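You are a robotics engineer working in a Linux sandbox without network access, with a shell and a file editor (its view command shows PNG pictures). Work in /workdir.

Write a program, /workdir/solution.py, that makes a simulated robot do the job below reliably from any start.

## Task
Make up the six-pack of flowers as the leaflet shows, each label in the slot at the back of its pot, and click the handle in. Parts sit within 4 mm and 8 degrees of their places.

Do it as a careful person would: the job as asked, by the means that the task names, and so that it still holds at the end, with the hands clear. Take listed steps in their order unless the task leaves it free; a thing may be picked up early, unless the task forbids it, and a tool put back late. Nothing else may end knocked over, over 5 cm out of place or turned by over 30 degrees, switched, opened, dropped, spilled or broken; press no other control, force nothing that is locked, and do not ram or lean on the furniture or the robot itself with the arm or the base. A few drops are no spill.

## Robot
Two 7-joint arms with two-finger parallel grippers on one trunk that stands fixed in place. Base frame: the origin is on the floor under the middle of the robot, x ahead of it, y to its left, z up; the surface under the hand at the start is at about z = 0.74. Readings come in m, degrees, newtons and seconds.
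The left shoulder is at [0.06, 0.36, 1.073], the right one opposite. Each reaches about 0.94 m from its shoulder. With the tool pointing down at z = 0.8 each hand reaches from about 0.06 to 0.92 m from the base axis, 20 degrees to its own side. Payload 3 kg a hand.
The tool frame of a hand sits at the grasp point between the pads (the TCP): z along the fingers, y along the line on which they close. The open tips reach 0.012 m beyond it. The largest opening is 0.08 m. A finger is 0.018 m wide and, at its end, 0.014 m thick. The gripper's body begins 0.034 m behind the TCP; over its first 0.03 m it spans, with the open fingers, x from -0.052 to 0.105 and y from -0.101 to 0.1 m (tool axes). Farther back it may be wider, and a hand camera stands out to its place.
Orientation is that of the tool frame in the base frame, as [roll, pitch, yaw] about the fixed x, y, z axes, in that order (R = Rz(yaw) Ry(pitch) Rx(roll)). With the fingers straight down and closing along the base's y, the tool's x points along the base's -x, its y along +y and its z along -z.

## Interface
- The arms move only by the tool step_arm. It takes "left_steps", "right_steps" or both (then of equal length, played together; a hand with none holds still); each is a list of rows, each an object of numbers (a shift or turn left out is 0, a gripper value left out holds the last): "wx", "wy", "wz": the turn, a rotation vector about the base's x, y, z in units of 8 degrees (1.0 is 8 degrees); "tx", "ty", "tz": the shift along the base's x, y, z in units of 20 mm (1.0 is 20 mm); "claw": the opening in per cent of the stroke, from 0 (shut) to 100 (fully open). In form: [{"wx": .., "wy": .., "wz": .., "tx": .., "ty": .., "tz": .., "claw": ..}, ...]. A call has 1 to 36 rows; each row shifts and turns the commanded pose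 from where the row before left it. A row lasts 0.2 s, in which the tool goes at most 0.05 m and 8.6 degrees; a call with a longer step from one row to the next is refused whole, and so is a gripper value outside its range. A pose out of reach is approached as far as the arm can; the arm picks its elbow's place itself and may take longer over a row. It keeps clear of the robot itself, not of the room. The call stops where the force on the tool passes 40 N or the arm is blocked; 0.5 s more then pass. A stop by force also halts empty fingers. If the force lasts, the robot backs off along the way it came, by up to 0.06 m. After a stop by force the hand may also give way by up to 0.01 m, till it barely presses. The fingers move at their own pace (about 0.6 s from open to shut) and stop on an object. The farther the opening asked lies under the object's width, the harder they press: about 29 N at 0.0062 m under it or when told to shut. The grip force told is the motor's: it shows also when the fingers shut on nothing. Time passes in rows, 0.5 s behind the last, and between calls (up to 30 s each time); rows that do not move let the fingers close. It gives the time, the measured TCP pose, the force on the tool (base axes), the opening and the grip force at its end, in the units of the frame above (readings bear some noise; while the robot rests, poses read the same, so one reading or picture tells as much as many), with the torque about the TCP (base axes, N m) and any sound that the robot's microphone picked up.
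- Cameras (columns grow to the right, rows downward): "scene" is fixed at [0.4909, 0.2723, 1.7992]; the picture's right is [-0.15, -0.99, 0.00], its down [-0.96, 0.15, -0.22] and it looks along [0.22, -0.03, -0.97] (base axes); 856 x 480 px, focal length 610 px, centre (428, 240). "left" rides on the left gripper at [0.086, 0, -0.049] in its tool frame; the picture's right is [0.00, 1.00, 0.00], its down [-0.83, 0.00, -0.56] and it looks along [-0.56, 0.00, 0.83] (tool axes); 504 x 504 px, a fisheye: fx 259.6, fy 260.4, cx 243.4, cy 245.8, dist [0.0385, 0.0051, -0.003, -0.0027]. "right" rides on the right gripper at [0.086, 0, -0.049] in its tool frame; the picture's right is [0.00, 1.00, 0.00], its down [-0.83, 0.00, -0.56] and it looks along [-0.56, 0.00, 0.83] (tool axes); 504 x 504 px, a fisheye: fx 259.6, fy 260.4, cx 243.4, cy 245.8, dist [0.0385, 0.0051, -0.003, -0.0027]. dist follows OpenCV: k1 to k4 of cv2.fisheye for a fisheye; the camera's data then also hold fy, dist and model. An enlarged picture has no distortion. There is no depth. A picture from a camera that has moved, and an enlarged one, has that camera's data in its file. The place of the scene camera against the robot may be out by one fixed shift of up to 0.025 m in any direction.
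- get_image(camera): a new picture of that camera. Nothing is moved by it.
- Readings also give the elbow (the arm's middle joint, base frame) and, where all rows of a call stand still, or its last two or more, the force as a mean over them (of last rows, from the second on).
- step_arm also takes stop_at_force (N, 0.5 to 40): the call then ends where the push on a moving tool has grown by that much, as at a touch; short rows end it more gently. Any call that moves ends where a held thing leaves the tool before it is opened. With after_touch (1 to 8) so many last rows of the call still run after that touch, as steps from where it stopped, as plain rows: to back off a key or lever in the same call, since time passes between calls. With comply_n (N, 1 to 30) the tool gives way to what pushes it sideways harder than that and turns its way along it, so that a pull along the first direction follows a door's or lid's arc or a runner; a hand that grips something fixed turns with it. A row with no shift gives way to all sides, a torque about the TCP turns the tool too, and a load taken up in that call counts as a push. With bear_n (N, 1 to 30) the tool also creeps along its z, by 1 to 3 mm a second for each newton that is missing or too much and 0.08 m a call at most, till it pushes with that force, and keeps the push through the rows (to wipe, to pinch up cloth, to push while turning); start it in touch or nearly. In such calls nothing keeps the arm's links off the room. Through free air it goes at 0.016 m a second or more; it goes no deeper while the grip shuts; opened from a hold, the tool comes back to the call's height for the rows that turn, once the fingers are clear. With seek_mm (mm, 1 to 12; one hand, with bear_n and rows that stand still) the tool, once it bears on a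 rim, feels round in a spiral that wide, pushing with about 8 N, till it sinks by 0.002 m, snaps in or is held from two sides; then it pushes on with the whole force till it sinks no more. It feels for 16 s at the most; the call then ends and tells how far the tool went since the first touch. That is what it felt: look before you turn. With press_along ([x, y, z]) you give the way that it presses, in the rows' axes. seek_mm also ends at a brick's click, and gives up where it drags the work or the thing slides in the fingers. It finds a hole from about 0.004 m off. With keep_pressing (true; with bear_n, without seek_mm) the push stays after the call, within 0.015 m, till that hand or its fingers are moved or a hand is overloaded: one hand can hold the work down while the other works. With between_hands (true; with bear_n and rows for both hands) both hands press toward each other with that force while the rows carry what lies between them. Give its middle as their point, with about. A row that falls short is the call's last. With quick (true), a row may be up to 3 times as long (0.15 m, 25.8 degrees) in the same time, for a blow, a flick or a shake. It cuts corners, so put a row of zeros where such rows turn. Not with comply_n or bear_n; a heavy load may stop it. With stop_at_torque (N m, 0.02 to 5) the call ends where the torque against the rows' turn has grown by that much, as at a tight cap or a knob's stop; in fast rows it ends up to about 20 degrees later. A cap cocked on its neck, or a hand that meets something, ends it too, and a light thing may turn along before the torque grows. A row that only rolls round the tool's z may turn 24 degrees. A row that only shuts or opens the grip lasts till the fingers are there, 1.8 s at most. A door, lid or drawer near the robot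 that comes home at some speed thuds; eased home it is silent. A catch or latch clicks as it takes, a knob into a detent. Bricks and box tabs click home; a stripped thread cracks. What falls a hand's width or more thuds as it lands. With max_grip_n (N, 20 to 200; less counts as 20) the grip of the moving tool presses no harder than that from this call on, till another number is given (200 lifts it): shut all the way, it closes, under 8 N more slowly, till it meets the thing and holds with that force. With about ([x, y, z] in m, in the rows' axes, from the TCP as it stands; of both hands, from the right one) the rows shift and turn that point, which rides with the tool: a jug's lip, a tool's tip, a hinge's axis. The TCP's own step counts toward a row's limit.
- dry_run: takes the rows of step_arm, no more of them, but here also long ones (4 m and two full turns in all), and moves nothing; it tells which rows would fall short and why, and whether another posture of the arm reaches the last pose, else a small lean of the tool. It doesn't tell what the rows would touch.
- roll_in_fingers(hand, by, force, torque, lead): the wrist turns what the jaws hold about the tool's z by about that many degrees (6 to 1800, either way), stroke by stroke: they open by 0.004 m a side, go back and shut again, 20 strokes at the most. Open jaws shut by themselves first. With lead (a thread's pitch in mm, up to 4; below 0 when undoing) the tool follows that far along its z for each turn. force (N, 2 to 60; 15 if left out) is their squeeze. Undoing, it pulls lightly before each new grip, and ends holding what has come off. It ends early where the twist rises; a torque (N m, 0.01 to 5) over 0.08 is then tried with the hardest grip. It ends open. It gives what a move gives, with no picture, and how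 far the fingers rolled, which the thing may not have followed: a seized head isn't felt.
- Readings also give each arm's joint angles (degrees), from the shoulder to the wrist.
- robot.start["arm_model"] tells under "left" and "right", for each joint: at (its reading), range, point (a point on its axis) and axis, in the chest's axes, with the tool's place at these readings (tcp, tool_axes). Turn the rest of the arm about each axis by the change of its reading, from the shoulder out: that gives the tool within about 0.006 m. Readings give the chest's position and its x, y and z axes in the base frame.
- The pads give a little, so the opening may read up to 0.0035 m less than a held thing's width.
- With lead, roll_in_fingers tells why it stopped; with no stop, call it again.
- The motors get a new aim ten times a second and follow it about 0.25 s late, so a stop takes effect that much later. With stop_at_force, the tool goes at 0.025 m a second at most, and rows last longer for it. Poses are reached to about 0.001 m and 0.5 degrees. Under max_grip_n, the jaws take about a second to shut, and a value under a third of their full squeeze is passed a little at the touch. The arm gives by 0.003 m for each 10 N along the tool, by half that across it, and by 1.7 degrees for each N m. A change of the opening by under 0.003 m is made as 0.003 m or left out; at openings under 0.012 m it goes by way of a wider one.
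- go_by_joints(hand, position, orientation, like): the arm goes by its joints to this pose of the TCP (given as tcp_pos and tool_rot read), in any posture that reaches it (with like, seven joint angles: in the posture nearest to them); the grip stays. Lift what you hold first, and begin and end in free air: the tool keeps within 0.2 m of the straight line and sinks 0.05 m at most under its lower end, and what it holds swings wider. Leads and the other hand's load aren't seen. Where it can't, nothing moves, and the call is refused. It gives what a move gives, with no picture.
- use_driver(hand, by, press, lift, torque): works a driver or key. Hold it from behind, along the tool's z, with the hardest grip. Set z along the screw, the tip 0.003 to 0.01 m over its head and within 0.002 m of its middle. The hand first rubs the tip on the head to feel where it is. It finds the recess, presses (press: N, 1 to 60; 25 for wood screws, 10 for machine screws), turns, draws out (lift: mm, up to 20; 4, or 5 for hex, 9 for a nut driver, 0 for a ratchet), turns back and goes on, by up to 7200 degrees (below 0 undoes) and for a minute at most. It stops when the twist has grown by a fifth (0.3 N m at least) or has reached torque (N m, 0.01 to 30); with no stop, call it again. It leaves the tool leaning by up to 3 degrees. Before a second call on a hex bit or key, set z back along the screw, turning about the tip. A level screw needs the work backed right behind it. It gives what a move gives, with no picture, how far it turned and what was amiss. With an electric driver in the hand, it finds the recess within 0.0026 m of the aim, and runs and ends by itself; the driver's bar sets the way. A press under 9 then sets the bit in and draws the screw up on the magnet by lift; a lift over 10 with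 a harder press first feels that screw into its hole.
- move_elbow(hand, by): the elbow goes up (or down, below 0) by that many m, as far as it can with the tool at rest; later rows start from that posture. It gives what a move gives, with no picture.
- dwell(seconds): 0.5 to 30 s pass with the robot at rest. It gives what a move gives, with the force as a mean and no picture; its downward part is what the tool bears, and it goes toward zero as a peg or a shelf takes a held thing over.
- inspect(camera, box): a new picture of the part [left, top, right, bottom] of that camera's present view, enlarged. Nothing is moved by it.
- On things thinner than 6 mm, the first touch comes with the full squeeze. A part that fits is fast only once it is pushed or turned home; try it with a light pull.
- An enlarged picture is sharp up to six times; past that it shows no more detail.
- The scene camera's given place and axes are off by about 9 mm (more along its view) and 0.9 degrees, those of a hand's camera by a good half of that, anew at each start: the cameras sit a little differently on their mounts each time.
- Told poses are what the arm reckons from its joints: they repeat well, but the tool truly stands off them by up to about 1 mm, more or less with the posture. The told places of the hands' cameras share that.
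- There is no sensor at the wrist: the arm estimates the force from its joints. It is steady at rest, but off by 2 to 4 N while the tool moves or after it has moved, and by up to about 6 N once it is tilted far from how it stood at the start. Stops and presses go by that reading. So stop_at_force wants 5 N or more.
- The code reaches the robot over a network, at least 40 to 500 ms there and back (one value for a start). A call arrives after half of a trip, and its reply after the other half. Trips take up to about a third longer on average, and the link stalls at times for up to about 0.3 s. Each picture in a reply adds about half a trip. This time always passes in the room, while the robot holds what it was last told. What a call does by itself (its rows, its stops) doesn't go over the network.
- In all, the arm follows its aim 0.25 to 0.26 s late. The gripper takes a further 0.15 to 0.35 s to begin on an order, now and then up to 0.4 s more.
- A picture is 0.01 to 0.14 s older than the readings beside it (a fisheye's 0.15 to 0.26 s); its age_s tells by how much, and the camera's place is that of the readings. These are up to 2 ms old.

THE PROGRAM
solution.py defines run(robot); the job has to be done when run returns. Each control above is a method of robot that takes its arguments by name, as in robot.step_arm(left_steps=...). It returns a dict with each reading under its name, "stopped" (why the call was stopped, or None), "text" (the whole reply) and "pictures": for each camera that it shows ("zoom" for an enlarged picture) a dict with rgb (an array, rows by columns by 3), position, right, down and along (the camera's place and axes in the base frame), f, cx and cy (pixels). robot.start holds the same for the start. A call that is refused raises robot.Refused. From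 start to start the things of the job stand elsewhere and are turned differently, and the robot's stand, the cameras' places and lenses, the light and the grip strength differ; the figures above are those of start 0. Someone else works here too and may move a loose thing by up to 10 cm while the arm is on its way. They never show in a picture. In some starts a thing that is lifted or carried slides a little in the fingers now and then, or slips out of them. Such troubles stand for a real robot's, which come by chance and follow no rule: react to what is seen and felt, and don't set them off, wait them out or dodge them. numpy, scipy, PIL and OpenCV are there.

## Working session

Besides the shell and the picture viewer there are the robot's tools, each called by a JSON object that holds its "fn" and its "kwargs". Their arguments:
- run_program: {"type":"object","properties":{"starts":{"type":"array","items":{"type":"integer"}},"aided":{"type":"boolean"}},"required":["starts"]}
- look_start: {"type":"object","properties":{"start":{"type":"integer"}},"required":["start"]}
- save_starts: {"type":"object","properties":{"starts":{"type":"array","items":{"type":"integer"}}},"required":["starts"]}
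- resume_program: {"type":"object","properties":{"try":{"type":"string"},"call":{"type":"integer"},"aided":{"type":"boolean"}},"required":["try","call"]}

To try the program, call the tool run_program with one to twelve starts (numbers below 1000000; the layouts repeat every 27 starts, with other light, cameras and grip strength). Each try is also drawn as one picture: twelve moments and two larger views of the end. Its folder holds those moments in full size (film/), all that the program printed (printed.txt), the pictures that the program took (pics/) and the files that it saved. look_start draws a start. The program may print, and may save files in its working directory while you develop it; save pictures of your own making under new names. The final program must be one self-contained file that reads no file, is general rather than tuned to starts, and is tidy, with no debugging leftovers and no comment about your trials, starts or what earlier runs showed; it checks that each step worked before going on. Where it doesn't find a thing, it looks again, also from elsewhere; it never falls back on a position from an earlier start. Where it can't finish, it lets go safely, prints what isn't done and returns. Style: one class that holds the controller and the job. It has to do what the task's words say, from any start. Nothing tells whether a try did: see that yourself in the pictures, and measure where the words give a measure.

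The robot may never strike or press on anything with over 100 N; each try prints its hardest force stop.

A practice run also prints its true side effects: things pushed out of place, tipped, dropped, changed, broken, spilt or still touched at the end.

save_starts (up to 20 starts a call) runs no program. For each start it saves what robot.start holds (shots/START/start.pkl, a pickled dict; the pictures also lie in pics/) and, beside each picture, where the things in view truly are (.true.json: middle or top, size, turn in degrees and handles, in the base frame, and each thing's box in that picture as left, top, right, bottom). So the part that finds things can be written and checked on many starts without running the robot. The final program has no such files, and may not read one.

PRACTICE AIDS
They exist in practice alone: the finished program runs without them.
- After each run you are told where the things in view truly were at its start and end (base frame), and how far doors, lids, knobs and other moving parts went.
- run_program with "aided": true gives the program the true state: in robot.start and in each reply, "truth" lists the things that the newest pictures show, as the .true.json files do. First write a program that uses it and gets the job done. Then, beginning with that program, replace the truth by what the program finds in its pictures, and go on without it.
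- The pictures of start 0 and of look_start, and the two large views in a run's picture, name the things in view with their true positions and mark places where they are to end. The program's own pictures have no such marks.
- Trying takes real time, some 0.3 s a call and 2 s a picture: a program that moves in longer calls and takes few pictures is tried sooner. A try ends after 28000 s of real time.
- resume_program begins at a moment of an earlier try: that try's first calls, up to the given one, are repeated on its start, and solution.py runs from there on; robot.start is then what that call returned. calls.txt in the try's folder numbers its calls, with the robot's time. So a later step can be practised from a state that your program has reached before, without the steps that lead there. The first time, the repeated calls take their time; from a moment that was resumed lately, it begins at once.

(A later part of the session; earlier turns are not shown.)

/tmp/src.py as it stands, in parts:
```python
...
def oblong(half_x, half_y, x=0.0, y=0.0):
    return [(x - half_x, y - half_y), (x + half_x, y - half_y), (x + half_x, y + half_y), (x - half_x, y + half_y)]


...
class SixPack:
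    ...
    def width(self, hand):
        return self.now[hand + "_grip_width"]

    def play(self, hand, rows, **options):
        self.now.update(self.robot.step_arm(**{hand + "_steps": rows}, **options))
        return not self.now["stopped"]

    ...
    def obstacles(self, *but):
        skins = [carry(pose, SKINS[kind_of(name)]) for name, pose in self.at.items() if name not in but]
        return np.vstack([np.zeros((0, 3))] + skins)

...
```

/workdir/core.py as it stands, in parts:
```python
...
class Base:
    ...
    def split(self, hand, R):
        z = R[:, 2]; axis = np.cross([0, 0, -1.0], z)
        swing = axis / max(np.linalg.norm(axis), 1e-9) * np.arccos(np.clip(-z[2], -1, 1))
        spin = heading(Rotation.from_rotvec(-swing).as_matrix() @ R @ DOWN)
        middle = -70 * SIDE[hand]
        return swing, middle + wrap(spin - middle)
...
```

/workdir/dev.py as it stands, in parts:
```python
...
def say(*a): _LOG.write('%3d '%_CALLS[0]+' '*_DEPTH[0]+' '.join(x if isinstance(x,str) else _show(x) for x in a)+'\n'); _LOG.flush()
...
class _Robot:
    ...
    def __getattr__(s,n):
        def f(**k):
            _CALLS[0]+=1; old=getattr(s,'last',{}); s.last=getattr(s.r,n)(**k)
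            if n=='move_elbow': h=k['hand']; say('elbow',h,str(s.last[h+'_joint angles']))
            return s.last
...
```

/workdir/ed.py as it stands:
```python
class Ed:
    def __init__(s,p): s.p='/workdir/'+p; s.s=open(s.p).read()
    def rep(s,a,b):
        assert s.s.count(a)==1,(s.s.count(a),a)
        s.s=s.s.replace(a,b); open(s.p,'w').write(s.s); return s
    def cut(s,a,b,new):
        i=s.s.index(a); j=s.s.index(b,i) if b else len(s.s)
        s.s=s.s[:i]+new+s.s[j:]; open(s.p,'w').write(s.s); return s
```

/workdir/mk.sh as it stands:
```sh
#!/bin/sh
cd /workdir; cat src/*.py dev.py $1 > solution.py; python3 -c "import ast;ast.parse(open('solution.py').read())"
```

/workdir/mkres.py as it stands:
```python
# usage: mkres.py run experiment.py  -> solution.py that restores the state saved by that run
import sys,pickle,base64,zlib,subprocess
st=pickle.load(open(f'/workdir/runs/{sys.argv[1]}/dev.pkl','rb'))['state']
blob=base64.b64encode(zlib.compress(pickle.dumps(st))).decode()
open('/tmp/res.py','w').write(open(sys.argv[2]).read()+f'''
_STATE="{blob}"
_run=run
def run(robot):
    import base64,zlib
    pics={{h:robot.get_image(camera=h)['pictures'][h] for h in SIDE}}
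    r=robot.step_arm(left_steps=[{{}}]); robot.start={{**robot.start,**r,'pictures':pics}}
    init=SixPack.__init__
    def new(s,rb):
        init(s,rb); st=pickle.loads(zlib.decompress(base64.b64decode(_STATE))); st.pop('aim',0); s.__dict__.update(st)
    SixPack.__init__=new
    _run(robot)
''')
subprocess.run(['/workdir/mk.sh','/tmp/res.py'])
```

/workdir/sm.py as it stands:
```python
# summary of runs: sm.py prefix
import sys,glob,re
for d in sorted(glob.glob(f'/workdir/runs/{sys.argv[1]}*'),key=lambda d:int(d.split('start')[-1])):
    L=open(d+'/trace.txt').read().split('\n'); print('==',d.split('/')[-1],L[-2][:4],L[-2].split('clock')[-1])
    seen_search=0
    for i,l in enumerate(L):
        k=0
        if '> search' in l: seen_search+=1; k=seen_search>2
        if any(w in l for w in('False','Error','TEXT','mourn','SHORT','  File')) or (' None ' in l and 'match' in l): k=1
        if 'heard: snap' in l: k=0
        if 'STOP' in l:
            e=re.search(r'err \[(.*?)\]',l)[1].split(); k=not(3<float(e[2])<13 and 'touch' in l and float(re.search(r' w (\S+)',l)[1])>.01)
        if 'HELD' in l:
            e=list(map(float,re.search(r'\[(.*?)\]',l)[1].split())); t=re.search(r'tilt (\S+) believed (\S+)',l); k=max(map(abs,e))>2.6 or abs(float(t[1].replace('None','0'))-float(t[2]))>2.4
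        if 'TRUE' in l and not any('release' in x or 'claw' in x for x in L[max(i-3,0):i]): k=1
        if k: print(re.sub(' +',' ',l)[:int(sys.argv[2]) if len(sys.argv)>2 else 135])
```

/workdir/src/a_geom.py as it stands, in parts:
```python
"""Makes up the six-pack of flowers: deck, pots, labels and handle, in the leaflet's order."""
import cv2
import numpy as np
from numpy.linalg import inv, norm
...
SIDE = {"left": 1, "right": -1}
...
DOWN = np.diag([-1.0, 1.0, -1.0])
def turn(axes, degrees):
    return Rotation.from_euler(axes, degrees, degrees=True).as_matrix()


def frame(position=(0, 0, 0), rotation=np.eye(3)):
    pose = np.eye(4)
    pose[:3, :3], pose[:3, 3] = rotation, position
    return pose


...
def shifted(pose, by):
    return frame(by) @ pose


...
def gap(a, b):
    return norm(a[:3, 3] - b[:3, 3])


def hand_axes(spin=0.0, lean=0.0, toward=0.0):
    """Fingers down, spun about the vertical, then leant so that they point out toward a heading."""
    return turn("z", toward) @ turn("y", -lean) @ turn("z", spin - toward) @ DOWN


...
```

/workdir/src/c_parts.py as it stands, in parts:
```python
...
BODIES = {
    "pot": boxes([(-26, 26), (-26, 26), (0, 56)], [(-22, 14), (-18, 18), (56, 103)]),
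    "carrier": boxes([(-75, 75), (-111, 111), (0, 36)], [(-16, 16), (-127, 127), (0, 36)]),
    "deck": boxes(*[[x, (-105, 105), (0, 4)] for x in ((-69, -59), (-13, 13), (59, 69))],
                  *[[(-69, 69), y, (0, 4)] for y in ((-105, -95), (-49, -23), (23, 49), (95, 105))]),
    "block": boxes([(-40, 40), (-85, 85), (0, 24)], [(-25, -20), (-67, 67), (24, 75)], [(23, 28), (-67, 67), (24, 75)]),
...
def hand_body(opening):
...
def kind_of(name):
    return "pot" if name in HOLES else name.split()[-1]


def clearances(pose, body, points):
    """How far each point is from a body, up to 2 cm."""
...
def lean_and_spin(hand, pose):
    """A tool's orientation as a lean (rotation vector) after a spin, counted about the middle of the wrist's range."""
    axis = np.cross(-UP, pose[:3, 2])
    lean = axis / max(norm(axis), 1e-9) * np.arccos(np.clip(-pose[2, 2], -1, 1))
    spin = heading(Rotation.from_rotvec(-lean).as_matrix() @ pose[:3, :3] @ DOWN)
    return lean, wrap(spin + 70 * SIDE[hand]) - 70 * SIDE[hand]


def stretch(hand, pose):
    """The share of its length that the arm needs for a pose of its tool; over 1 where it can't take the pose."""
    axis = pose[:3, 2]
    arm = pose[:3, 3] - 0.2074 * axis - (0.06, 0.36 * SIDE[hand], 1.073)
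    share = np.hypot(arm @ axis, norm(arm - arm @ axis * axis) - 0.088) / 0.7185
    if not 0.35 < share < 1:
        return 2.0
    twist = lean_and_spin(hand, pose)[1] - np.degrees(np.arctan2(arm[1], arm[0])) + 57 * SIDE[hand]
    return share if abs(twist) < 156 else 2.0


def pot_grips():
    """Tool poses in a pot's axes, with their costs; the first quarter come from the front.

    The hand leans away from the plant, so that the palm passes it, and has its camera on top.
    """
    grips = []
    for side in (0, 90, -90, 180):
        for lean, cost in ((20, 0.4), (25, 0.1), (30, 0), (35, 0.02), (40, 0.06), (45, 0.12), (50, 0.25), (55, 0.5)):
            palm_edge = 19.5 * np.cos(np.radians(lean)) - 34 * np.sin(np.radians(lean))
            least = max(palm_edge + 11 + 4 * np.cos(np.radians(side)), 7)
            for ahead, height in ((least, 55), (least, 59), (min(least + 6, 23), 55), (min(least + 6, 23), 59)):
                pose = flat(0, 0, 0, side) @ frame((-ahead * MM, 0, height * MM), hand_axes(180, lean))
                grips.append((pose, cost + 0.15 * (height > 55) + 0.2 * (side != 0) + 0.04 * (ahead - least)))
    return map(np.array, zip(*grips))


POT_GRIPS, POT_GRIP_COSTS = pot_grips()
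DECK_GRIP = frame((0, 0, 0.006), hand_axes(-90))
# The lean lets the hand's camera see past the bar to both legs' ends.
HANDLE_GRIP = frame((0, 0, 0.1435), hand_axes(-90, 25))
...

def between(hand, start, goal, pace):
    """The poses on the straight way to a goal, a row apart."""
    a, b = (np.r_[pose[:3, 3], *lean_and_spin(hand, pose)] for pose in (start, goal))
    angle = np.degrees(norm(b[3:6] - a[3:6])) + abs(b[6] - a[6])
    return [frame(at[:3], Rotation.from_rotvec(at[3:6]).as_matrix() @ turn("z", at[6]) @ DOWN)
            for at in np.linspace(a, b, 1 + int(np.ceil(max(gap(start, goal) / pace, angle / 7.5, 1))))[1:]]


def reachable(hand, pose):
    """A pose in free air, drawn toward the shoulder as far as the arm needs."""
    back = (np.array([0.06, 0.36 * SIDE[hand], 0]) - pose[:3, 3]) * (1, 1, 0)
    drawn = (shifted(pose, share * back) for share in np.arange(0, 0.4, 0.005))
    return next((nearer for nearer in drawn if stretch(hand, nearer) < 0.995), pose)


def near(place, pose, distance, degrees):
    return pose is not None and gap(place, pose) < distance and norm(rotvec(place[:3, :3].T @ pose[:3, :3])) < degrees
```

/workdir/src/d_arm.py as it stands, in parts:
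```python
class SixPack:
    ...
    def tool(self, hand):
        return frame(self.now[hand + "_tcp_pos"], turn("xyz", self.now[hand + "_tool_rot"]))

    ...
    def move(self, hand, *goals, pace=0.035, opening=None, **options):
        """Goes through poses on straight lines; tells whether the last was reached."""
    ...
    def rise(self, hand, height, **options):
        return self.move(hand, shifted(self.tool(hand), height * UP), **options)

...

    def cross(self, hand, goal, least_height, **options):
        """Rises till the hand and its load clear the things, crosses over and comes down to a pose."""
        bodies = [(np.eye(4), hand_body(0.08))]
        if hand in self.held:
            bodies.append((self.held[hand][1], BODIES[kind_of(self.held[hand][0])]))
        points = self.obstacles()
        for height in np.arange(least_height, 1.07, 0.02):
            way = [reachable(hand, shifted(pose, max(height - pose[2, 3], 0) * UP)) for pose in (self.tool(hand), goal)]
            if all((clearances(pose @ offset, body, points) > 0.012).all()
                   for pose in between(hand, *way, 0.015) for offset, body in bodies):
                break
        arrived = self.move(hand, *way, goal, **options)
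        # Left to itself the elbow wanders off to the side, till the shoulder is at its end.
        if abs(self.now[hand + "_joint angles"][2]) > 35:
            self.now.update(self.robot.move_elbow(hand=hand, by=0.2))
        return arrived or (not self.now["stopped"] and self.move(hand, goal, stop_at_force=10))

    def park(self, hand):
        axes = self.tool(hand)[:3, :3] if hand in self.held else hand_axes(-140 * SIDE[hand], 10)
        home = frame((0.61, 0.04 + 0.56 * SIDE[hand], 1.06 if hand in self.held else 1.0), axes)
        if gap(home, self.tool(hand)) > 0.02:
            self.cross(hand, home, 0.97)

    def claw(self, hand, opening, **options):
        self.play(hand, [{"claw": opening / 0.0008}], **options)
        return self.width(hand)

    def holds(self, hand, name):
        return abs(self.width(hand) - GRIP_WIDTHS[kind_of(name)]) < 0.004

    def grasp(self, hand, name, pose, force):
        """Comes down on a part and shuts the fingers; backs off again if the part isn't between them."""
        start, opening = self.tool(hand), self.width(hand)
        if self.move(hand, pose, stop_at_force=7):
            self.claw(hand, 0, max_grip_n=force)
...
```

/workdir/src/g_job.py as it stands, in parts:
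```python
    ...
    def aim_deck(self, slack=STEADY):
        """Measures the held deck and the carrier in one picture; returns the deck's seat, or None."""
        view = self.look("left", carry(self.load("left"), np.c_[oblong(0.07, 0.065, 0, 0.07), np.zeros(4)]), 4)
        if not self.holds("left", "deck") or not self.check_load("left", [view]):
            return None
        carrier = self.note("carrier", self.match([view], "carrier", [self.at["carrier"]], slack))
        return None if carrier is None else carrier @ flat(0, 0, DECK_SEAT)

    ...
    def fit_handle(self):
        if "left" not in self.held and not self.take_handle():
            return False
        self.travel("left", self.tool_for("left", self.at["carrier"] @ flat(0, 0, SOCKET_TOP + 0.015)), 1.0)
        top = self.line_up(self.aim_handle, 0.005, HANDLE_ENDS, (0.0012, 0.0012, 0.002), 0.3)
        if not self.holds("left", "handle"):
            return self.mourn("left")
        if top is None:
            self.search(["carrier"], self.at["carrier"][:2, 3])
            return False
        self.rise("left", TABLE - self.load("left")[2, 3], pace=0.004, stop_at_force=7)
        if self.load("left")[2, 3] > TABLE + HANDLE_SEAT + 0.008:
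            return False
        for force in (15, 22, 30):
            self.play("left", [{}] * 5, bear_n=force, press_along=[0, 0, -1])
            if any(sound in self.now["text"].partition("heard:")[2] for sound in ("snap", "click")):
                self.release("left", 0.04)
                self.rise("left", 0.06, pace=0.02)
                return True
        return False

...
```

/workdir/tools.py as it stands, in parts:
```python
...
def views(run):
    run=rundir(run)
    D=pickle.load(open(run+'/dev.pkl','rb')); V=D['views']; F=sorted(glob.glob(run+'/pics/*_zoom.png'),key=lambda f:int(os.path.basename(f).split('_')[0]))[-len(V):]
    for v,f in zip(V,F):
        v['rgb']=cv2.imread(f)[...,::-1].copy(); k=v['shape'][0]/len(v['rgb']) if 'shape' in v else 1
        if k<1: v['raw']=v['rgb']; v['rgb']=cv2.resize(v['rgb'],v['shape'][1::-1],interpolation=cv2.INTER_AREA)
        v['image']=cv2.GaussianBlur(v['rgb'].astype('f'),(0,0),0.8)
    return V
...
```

```bash
cd /workdir && python3 - <<'E'
from ed import Ed
c=Ed('src/c_parts.py')
c.cut('def stretch(','def pot_grips','''def wrist_of(hand, pose):
    """Where the wrist is from the shoulder, for a pose of the tool."""
    axis = pose[:3, 2]
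    arm = pose[:3, 3] - 0.2074 * axis - SHOULDER[hand]
    across = arm - arm @ axis * axis
    return arm - 0.088 * across / norm(across)


def stretch(hand, pose):
    """The share of its length that the arm needs for a pose of its tool; over 1 where it can't take the pose."""
    wrist = wrist_of(hand, pose)
    share = norm(wrist) / 0.7185
    if not 0.35 < share < 1:
        return 2.0
    twist = lean_and_spin(hand, pose)[1] - np.degrees(np.arctan2(wrist[1], wrist[0])) + 57 * SIDE[hand]
    return share if abs(twist) < 156 else 2.0


def cramped(hand, pose):
    """Whether a pose needs the upper arm nearly upright, where the shoulder may swing right round."""
    wrist = wrist_of(hand, pose)
    return np.hypot(norm(wrist[:2]) - 0.15, wrist[2] - 0.29) < 0.393


''')
c.cut('def between(','def near(','''def between(hand, start, goal, pace):
    """The poses on the straight way to a goal, a row apart."""
    a, b = (np.r_[pose[:3, 3], *lean_and_spin(hand, pose)] for pose in (start, goal))
    angle = np.degrees(norm(b[3:6] - a[3:6])) + abs(b[6] - a[6])
    return [frame(at[:3], Rotation.from_rotvec(at[3:6]).as_matrix() @ turn("z", at[6]) @ DOWN)
            for at in np.linspace(a, b, 1 + int(np.ceil(max(gap(start, goal) / pace, angle / 7.5, 1))))[1:]]


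def reachable(hand, pose):
    """A pose in free air, drawn toward the shoulder or away from it as far as the arm needs."""
    way = (pose[:3, 3] - SHOULDER[hand]) * (1, 1, 0) * (1 if cramped(hand, pose) else -1)
    drawn = (shifted(pose, share * way) for share in np.arange(0, 0.8, 0.005))
    return next((other for other in drawn if stretch(hand, other) < 0.995 and not cramped(hand, other)), pose)


def raised(pose, height):
    return shifted(pose, max(height - pose[2, 3], 0) * UP)


''')
c.rep('DECK_GRIP = frame((0, 0, 0.006), hand_axes(-90))\n# The lean lets the hand\'s camera see past the bar to both legs\' ends.',
      '# The leans let the hand\'s camera see past the deck\'s end, and past the handle\'s bar to both legs\' ends.\nDECK_GRIP = frame((0, 0.003, 0.006), hand_axes(-90, 18, 90))')
Ed('src/a_geom.py').rep('''UP = np''','''SHOULDER = {hand: np.array([0.06, 0.36 * side, 1.073]) for hand, side in SIDE.items()}
UP = np''')
d=Ed('src/d_arm.py')
d.cut('    def cross(','    def claw(','''    def cross(self, hand, goal, least_height, **options):
        """Rises till the hand and its load clear the things, crosses over and comes down to a pose."""
        self.mend_posture(hand)
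        start, points, bodies = self.tool(hand), self.obstacles(), [(np.eye(4), hand_body(0.08))]
        if hand in self.held:
            bodies.append((self.held[hand][1], BODIES[kind_of(self.held[hand][0])]))
        for height in np.arange(least_height, 1.07, 0.02):
            corners = start, raised(start, height), raised(goal, height), goal
            up, over, down = ([reachable(hand, pose) for pose in between(hand, a, b, 0.03)] for a, b in zip(corners, corners[1:]))
            if all((clearances(pose @ offset, body, points) > 0.015).all() for pose in up[-1:] + over for offset, body in bodies):
                break
        arrived = self.move(hand, *up, *over, *down[:-1], goal, pace=0.045, **options)
        return arrived or (not self.now["stopped"] and self.move(hand, goal, stop_at_force=10))

    def mend_posture(self, hand):
        """Keeps the upper arm leaning forward and the elbow up, so that the shoulder never comes to its end."""
        angles = self.now[hand + "_joint angles"]
        if angles[1] < 5:
            pose = reachable(hand, raised(self.tool(hand), 1.02))
            self.rise(hand, pose[2, 3] - self.tool(hand)[2, 3])
            orientation = Rotation.from_matrix(pose[:3, :3]).as_euler("xyz", degrees=True)
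            with suppress(self.robot.Refused):
                self.now.update(self.robot.go_by_joints(hand=hand, position=pose[:3, 3].tolist(), orientation=orientation.tolist(),
                                                        like=[10, 15, 0, 110, 0, 60, angles[6]]))
        elif abs(angles[2]) > 40:
            self.now.update(self.robot.move_elbow(hand=hand, by=0.2))

    def park(self, hand):
        axes = self.tool(hand)[:3, :3] if hand in self.held else hand_axes(-140 * SIDE[hand], 10)
        home = reachable(hand, frame((0.64, 0.04 + 0.56 * SIDE[hand], 1.06 if hand in self.held else 0.98), axes))
        if gap(home, self.tool(hand)) > 0.02:
            self.cross(hand, home, 0.95)

''')
Ed('src/a_geom.py').rep('import cv2\n','from contextlib import suppress\n\nimport cv2\n')
Ed('dev.py').rep("if n=='move_elbow': h=k['hand']; say('elbow',h,","if n in('move_elbow','go_by_joints'): h=k['hand']; say(n,h,")
Ed('src/g_job.py').rep('np.c_[oblong(0.07, 0.065, 0, 0.07), np.zeros(4)]','np.c_[oblong(0.075, 0.06, 0, 0.072), np.zeros(4)]')
E
./mk.sh; python3 - <<'E'
from tools import *
for s in (60,63):
    V=views(f'021:{s}')
    print([(round(v['joints'][1]),round(v['joints'][2])) for v in V if cramped(v['hand'],v['tool'])], min(v['joints'][1] for v in V if not cramped(v['hand'],v['tool'])))
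E
sed -n '/> fit_handle/,$p' runs/021_start63/trace.txt | grep -v HELD | cut -c1-130;  sed -n '/> set_label yellow/,/< set_label/p' runs/021_start63/trace.txt | grep -v HELD | cut -c1-130
```

```text
[(6, 10), (10, 0)] 17.8
[(6, -2), (5, 13)] 14.0
302 > fit_handle
304  match v98 handle [829.7 540.0 745.0|0.0 -0.0 7.4] 0.75
307  claw left 0 -> 0.0174
309  > line_up 0.005
311   match v99 handle [778.1 221.3 791.1|-0.8 0.2 -7.1] 0.65
311   match v99 carrier [778.4 223.4 740.1|-0.0 0.0 -6.9] 0.92
314   match v101 handle [777.9 222.0 780.8|-0.1 -0.0 -6.6] 0.82
314   match v101 carrier [778.6 223.2 740.0|0.0 0.0 -6.8] 0.95
317   match v103 handle [778.0 222.1 781.3|-0.5 0.1 -6.6] 0.70
317   match v103 carrier [778.5 223.1 740.0|0.0 0.0 -6.8] 0.83
317  < line_up [778.5 223.1 776.0|0.0 0.0 -6.8]
318  move left STOP [779.1 223.9 890.3|154.5 -0.9 83.6] err [ 0.3 -0.7  6.8] F [-1.2  1.  -1.5] w 0.0174 12 (left hand): touch; th
320  TEXT heard: snap
321  claw left 0.04 -> 0.0404
322  move left SHORT [778.9 224.1 934.4|154.6 -0.7 83.8] err [ -0.1   0.7 -14.2] F [-2.5 -1.6 -2.4] w 0.0404 
322 < fit_handle True
323 end (deck purple yellow red orange white pink purple label) {left[6.7 -1.5 -4.4|-0.4 0.5 0.0] right[0.3 2.7 -13.3|0.3 0.0 -0.3
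227 > set_label yellow
229  match v78 block [629.8 -89.7 740.0|-0.0 0.0 -18.6] 0.50
232  claw left 0 -> 0.0008
234  > line_up 0.003
235   match v79 yellow label [831.0 217.6 807.2|0.1 -0.1 -6.7] 0.82
235   match v79 yellow slot [831.7 217.6 795.9|-0.0 -0.0 -6.9] 0.95
237   match v80 yellow label [831.9 217.2 799.7|0.1 -0.1 -6.7] 0.73
237   match v80 yellow slot [831.4 217.4 795.9|-0.0 -0.0 -6.7] 0.97
237  < line_up [831.4 217.4 796.0|0.0 0.0 -6.7]
239  claw left 0.008 -> 0.0073
240  > settle_label yellow
242     TRUE yellow label [0.83, 0.216, 0.809] -7 tilt 3 was [0.832, 0.216, 0.835]
242   match v81 yellow label [831.2 216.1 773.4|-0.1 -1.4 -7.0] 0.90
242  < settle_label True
242 < set_label True
```

View /workdir/runs/021_start63/film.png

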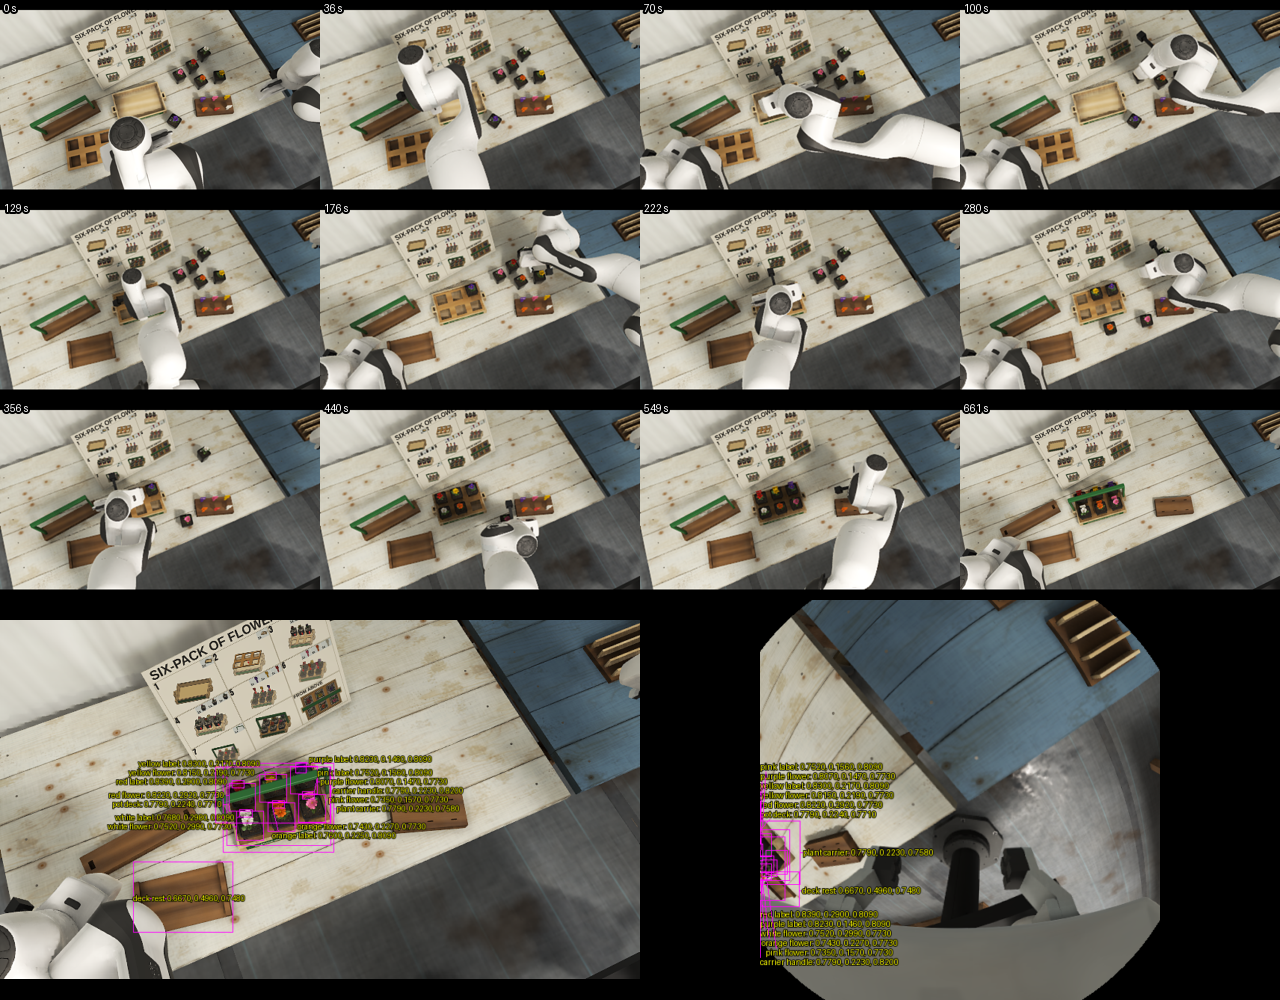

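```bash
cd /workdir && cat > ex.py <<'E'
def experiment(s):
    h='left'
    def rep(t): say(t,s.tool(h),str(s.now['left_force']),s.width(h),s.now['clock'],'|'.join(l for l in s.now['text'].split('\n') if not l.startswith(('left_','right_','chest','clock','left joints')))[:400])
    rep('start')
    for f in (15,22):
        s.play(h,[{}]*5,bear_n=f,press_along=[0,0,-1]); rep(str(f))
    s.play(h,[{}]*3); rep('rest')
    s.claw(h,.04); rep('open')
    s.play(h,[{}]*3); rep('rest')
    s.rise(h,.06,pace=.02); rep('rise')
E
python3 mkres.py 021_start63 ex.py
```

```text
(no output)
```

{"fn": "resume_program", "kwargs": {"try": "021_start63", "call": 318}}

```text
start 63: the program ran to its end; ended at 661 s after 9 calls; force stops 0; side effects: none; picture: runs/022_start63/film.png
truly, at the start (base frame, m): plant carrier middle [0.779, 0.223, 0.758], turned -96.0 degrees; pot deck middle [0.667, 0.496, 0.758], turned -100.0 degrees; red flower middle [0.847, -0.079, 0.768], turned -87.0 degrees; red label middle [0.605, -0.082, 0.78], turned -108.0 degrees; yellow flower middle [0.745, -0.173, 0.768], turned -106.0 degrees; yellow label middle [0.636, -0.151, 0.78], turned -108.0 degrees; purple flower middle [0.631, 0.113, 0.768], turned -58.0 degrees; purple label middle [0.671, -0.046, 0.78], turned -108.0 degrees; white flower middle [0.885, -0.162, 0.768], turned -78.0 degrees; white label middle [0.591, -0.135, 0.78], turned -108.0 degrees; orange flower middle [0.757, -0.08, 0.768], turned -83.0 degrees; orange label middle [0.625, -0.031, 0.78], turned -108.0 degrees; pink flower middle [0.824, -0.001, 0.768], turned -86.0 degrees; pink label middle [0.653, -0.098, 0.78], turned -108.0 degrees; carrier handle middle [0.83, 0.54, 0.819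], turned -82.0 degrees; yellow flower leaves middle [0.742, -0.17, 0.822], turned to 0.0 degrees (shut 0.0, open 75.0)
truly, at the end (base frame, m): plant carrier middle [0.779, 0.223, 0.758], turned -96.0 degrees; pot deck middle [0.779, 0.224, 0.771], turned -96.0 degrees; red flower middle [0.823, 0.292, 0.773], turned -96.0 degrees; red label middle [0.84, 0.29, 0.809], turned -96.0 degrees; yellow flower middle [0.815, 0.219, 0.773], turned -97.0 degrees; yellow label middle [0.831, 0.217, 0.809], turned -97.0 degrees; purple flower middle [0.807, 0.147, 0.773], turned -96.0 degrees; purple label middle [0.823, 0.146, 0.809], turned -97.0 degrees; white flower middle [0.752, 0.299, 0.773], turned -96.0 degrees; white label middle [0.769, 0.298, 0.809], turned -97.0 degrees; orange flower middle [0.743, 0.227, 0.773], turned -97.0 degrees; orange label middle [0.76, 0.225, 0.809], turned -97.0 degrees; pink flower middle [0.735, 0.157, 0.773], turned -97.0 degrees; pink label middle [0.752, 0.156, 0.809], turned -96.0 degrees; carrier handle middle [0.779, 0.223, 0.82], turned -96.0 degrees; yellow flower leaves middle [0.812, 0.221, 0.827], turned to 0.0 degrees (shut 0.0, open 75.0)
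truly, parts that move: yellow flower leaves turns from 0 (shut) to 75 (open) degrees: 0 at the start, 0 to 0 on the way, 0 at the end; purple flower leaves turns from 0 (shut) to 75 (open) degrees: -0 at the start, -0 to -0 on the way, -0 at the end; pink flower leaves turns from 0 (shut) to 75 (open) degrees: -0 at the start, -0.5 to 1.1 on the way, -0 at the end; orange flower leaves turns from 0 (shut) to 75 (open) degrees: -0 at the start, -0 to -0 on the way, -0 at the end; red flower leaves turns from 0 (shut) to 75 (open) degrees: 0 at the start, 0 to 0 on the way, 0 at the end; white flower leaves turns from 0 (shut) to 75 (open) degrees: -0 at the start, -0 to -0 on the way, -0 at the end
```

```bash
cd /workdir && cat runs/022_start63/trace.txt | cut -c1-330
```

```text
  0 start [778.9 223.9 890.4|154.5 -0.8 83.6] [-0.9, 1.2, -2.0] 0.0173 651.2 
  1 15 [779.4 223.4 889.5|153.7 -0.9 83.8] [-4.1, 0.9, 15.2] 0.0173 652.9 
  2 TEXT heard: snap
  2 22 [780.2 223.0 888.6|153.4 -0.8 83.8] [-7.4, 1.0, 22.0] 0.0173 654.6 heard: snap
  3 rest [780.3 223.0 888.6|153.4 -0.8 83.8] [-7.2, 0.9, 21.8] 0.0173 655.9 
  4 claw left 0.04 -> 0.0404
  4 open [779.1 223.5 888.6|153.0 -0.7 83.8] [-0.4, 0.9, -2.2] 0.0404 658.1 
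  5 rest [779.1 223.5 888.7|153.0 -0.7 83.8] [-0.3, 0.8, -2.1] 0.0404 659.4 
  6 move left SHORT [779.6 224.6 933.0|154.5 -0.7 83.8] err [  0.5   1.1 -15.7] F [-2.8 -1.2 -2.1] w 0.0404 
  6 rise [779.6 224.6 933.0|154.5 -0.7 83.8] [-2.8, -1.2, -2.1] 0.0404 661.1 
  6 end (deck purple yellow red orange white pink purple label) {left[6.7 -1.5 -4.4|-0.4 0.5 0.0] right[0.3 2.7 -13.3|0.3 0.0 -0.3]} clock 661.1
```

```bash
cd /workdir && python3 - <<'E'
from ed import Ed
Ed('src/g_job.py').rep('self.rise("left", 0.06, pace=0.02)','self.rise("left", 0.08, pace=0.03)')
Ed('sm.py').rep("if 'heard: snap' in l: k=0","if 'heard: snap' in l or 'SHORT' in l and ' w 0.040' in l or 'slot None' in l and 'take_pot' in [x for x in L[:i] if '> ' in x][-1]: k=0")
E
./mk.sh
```

```text
(no output)
```

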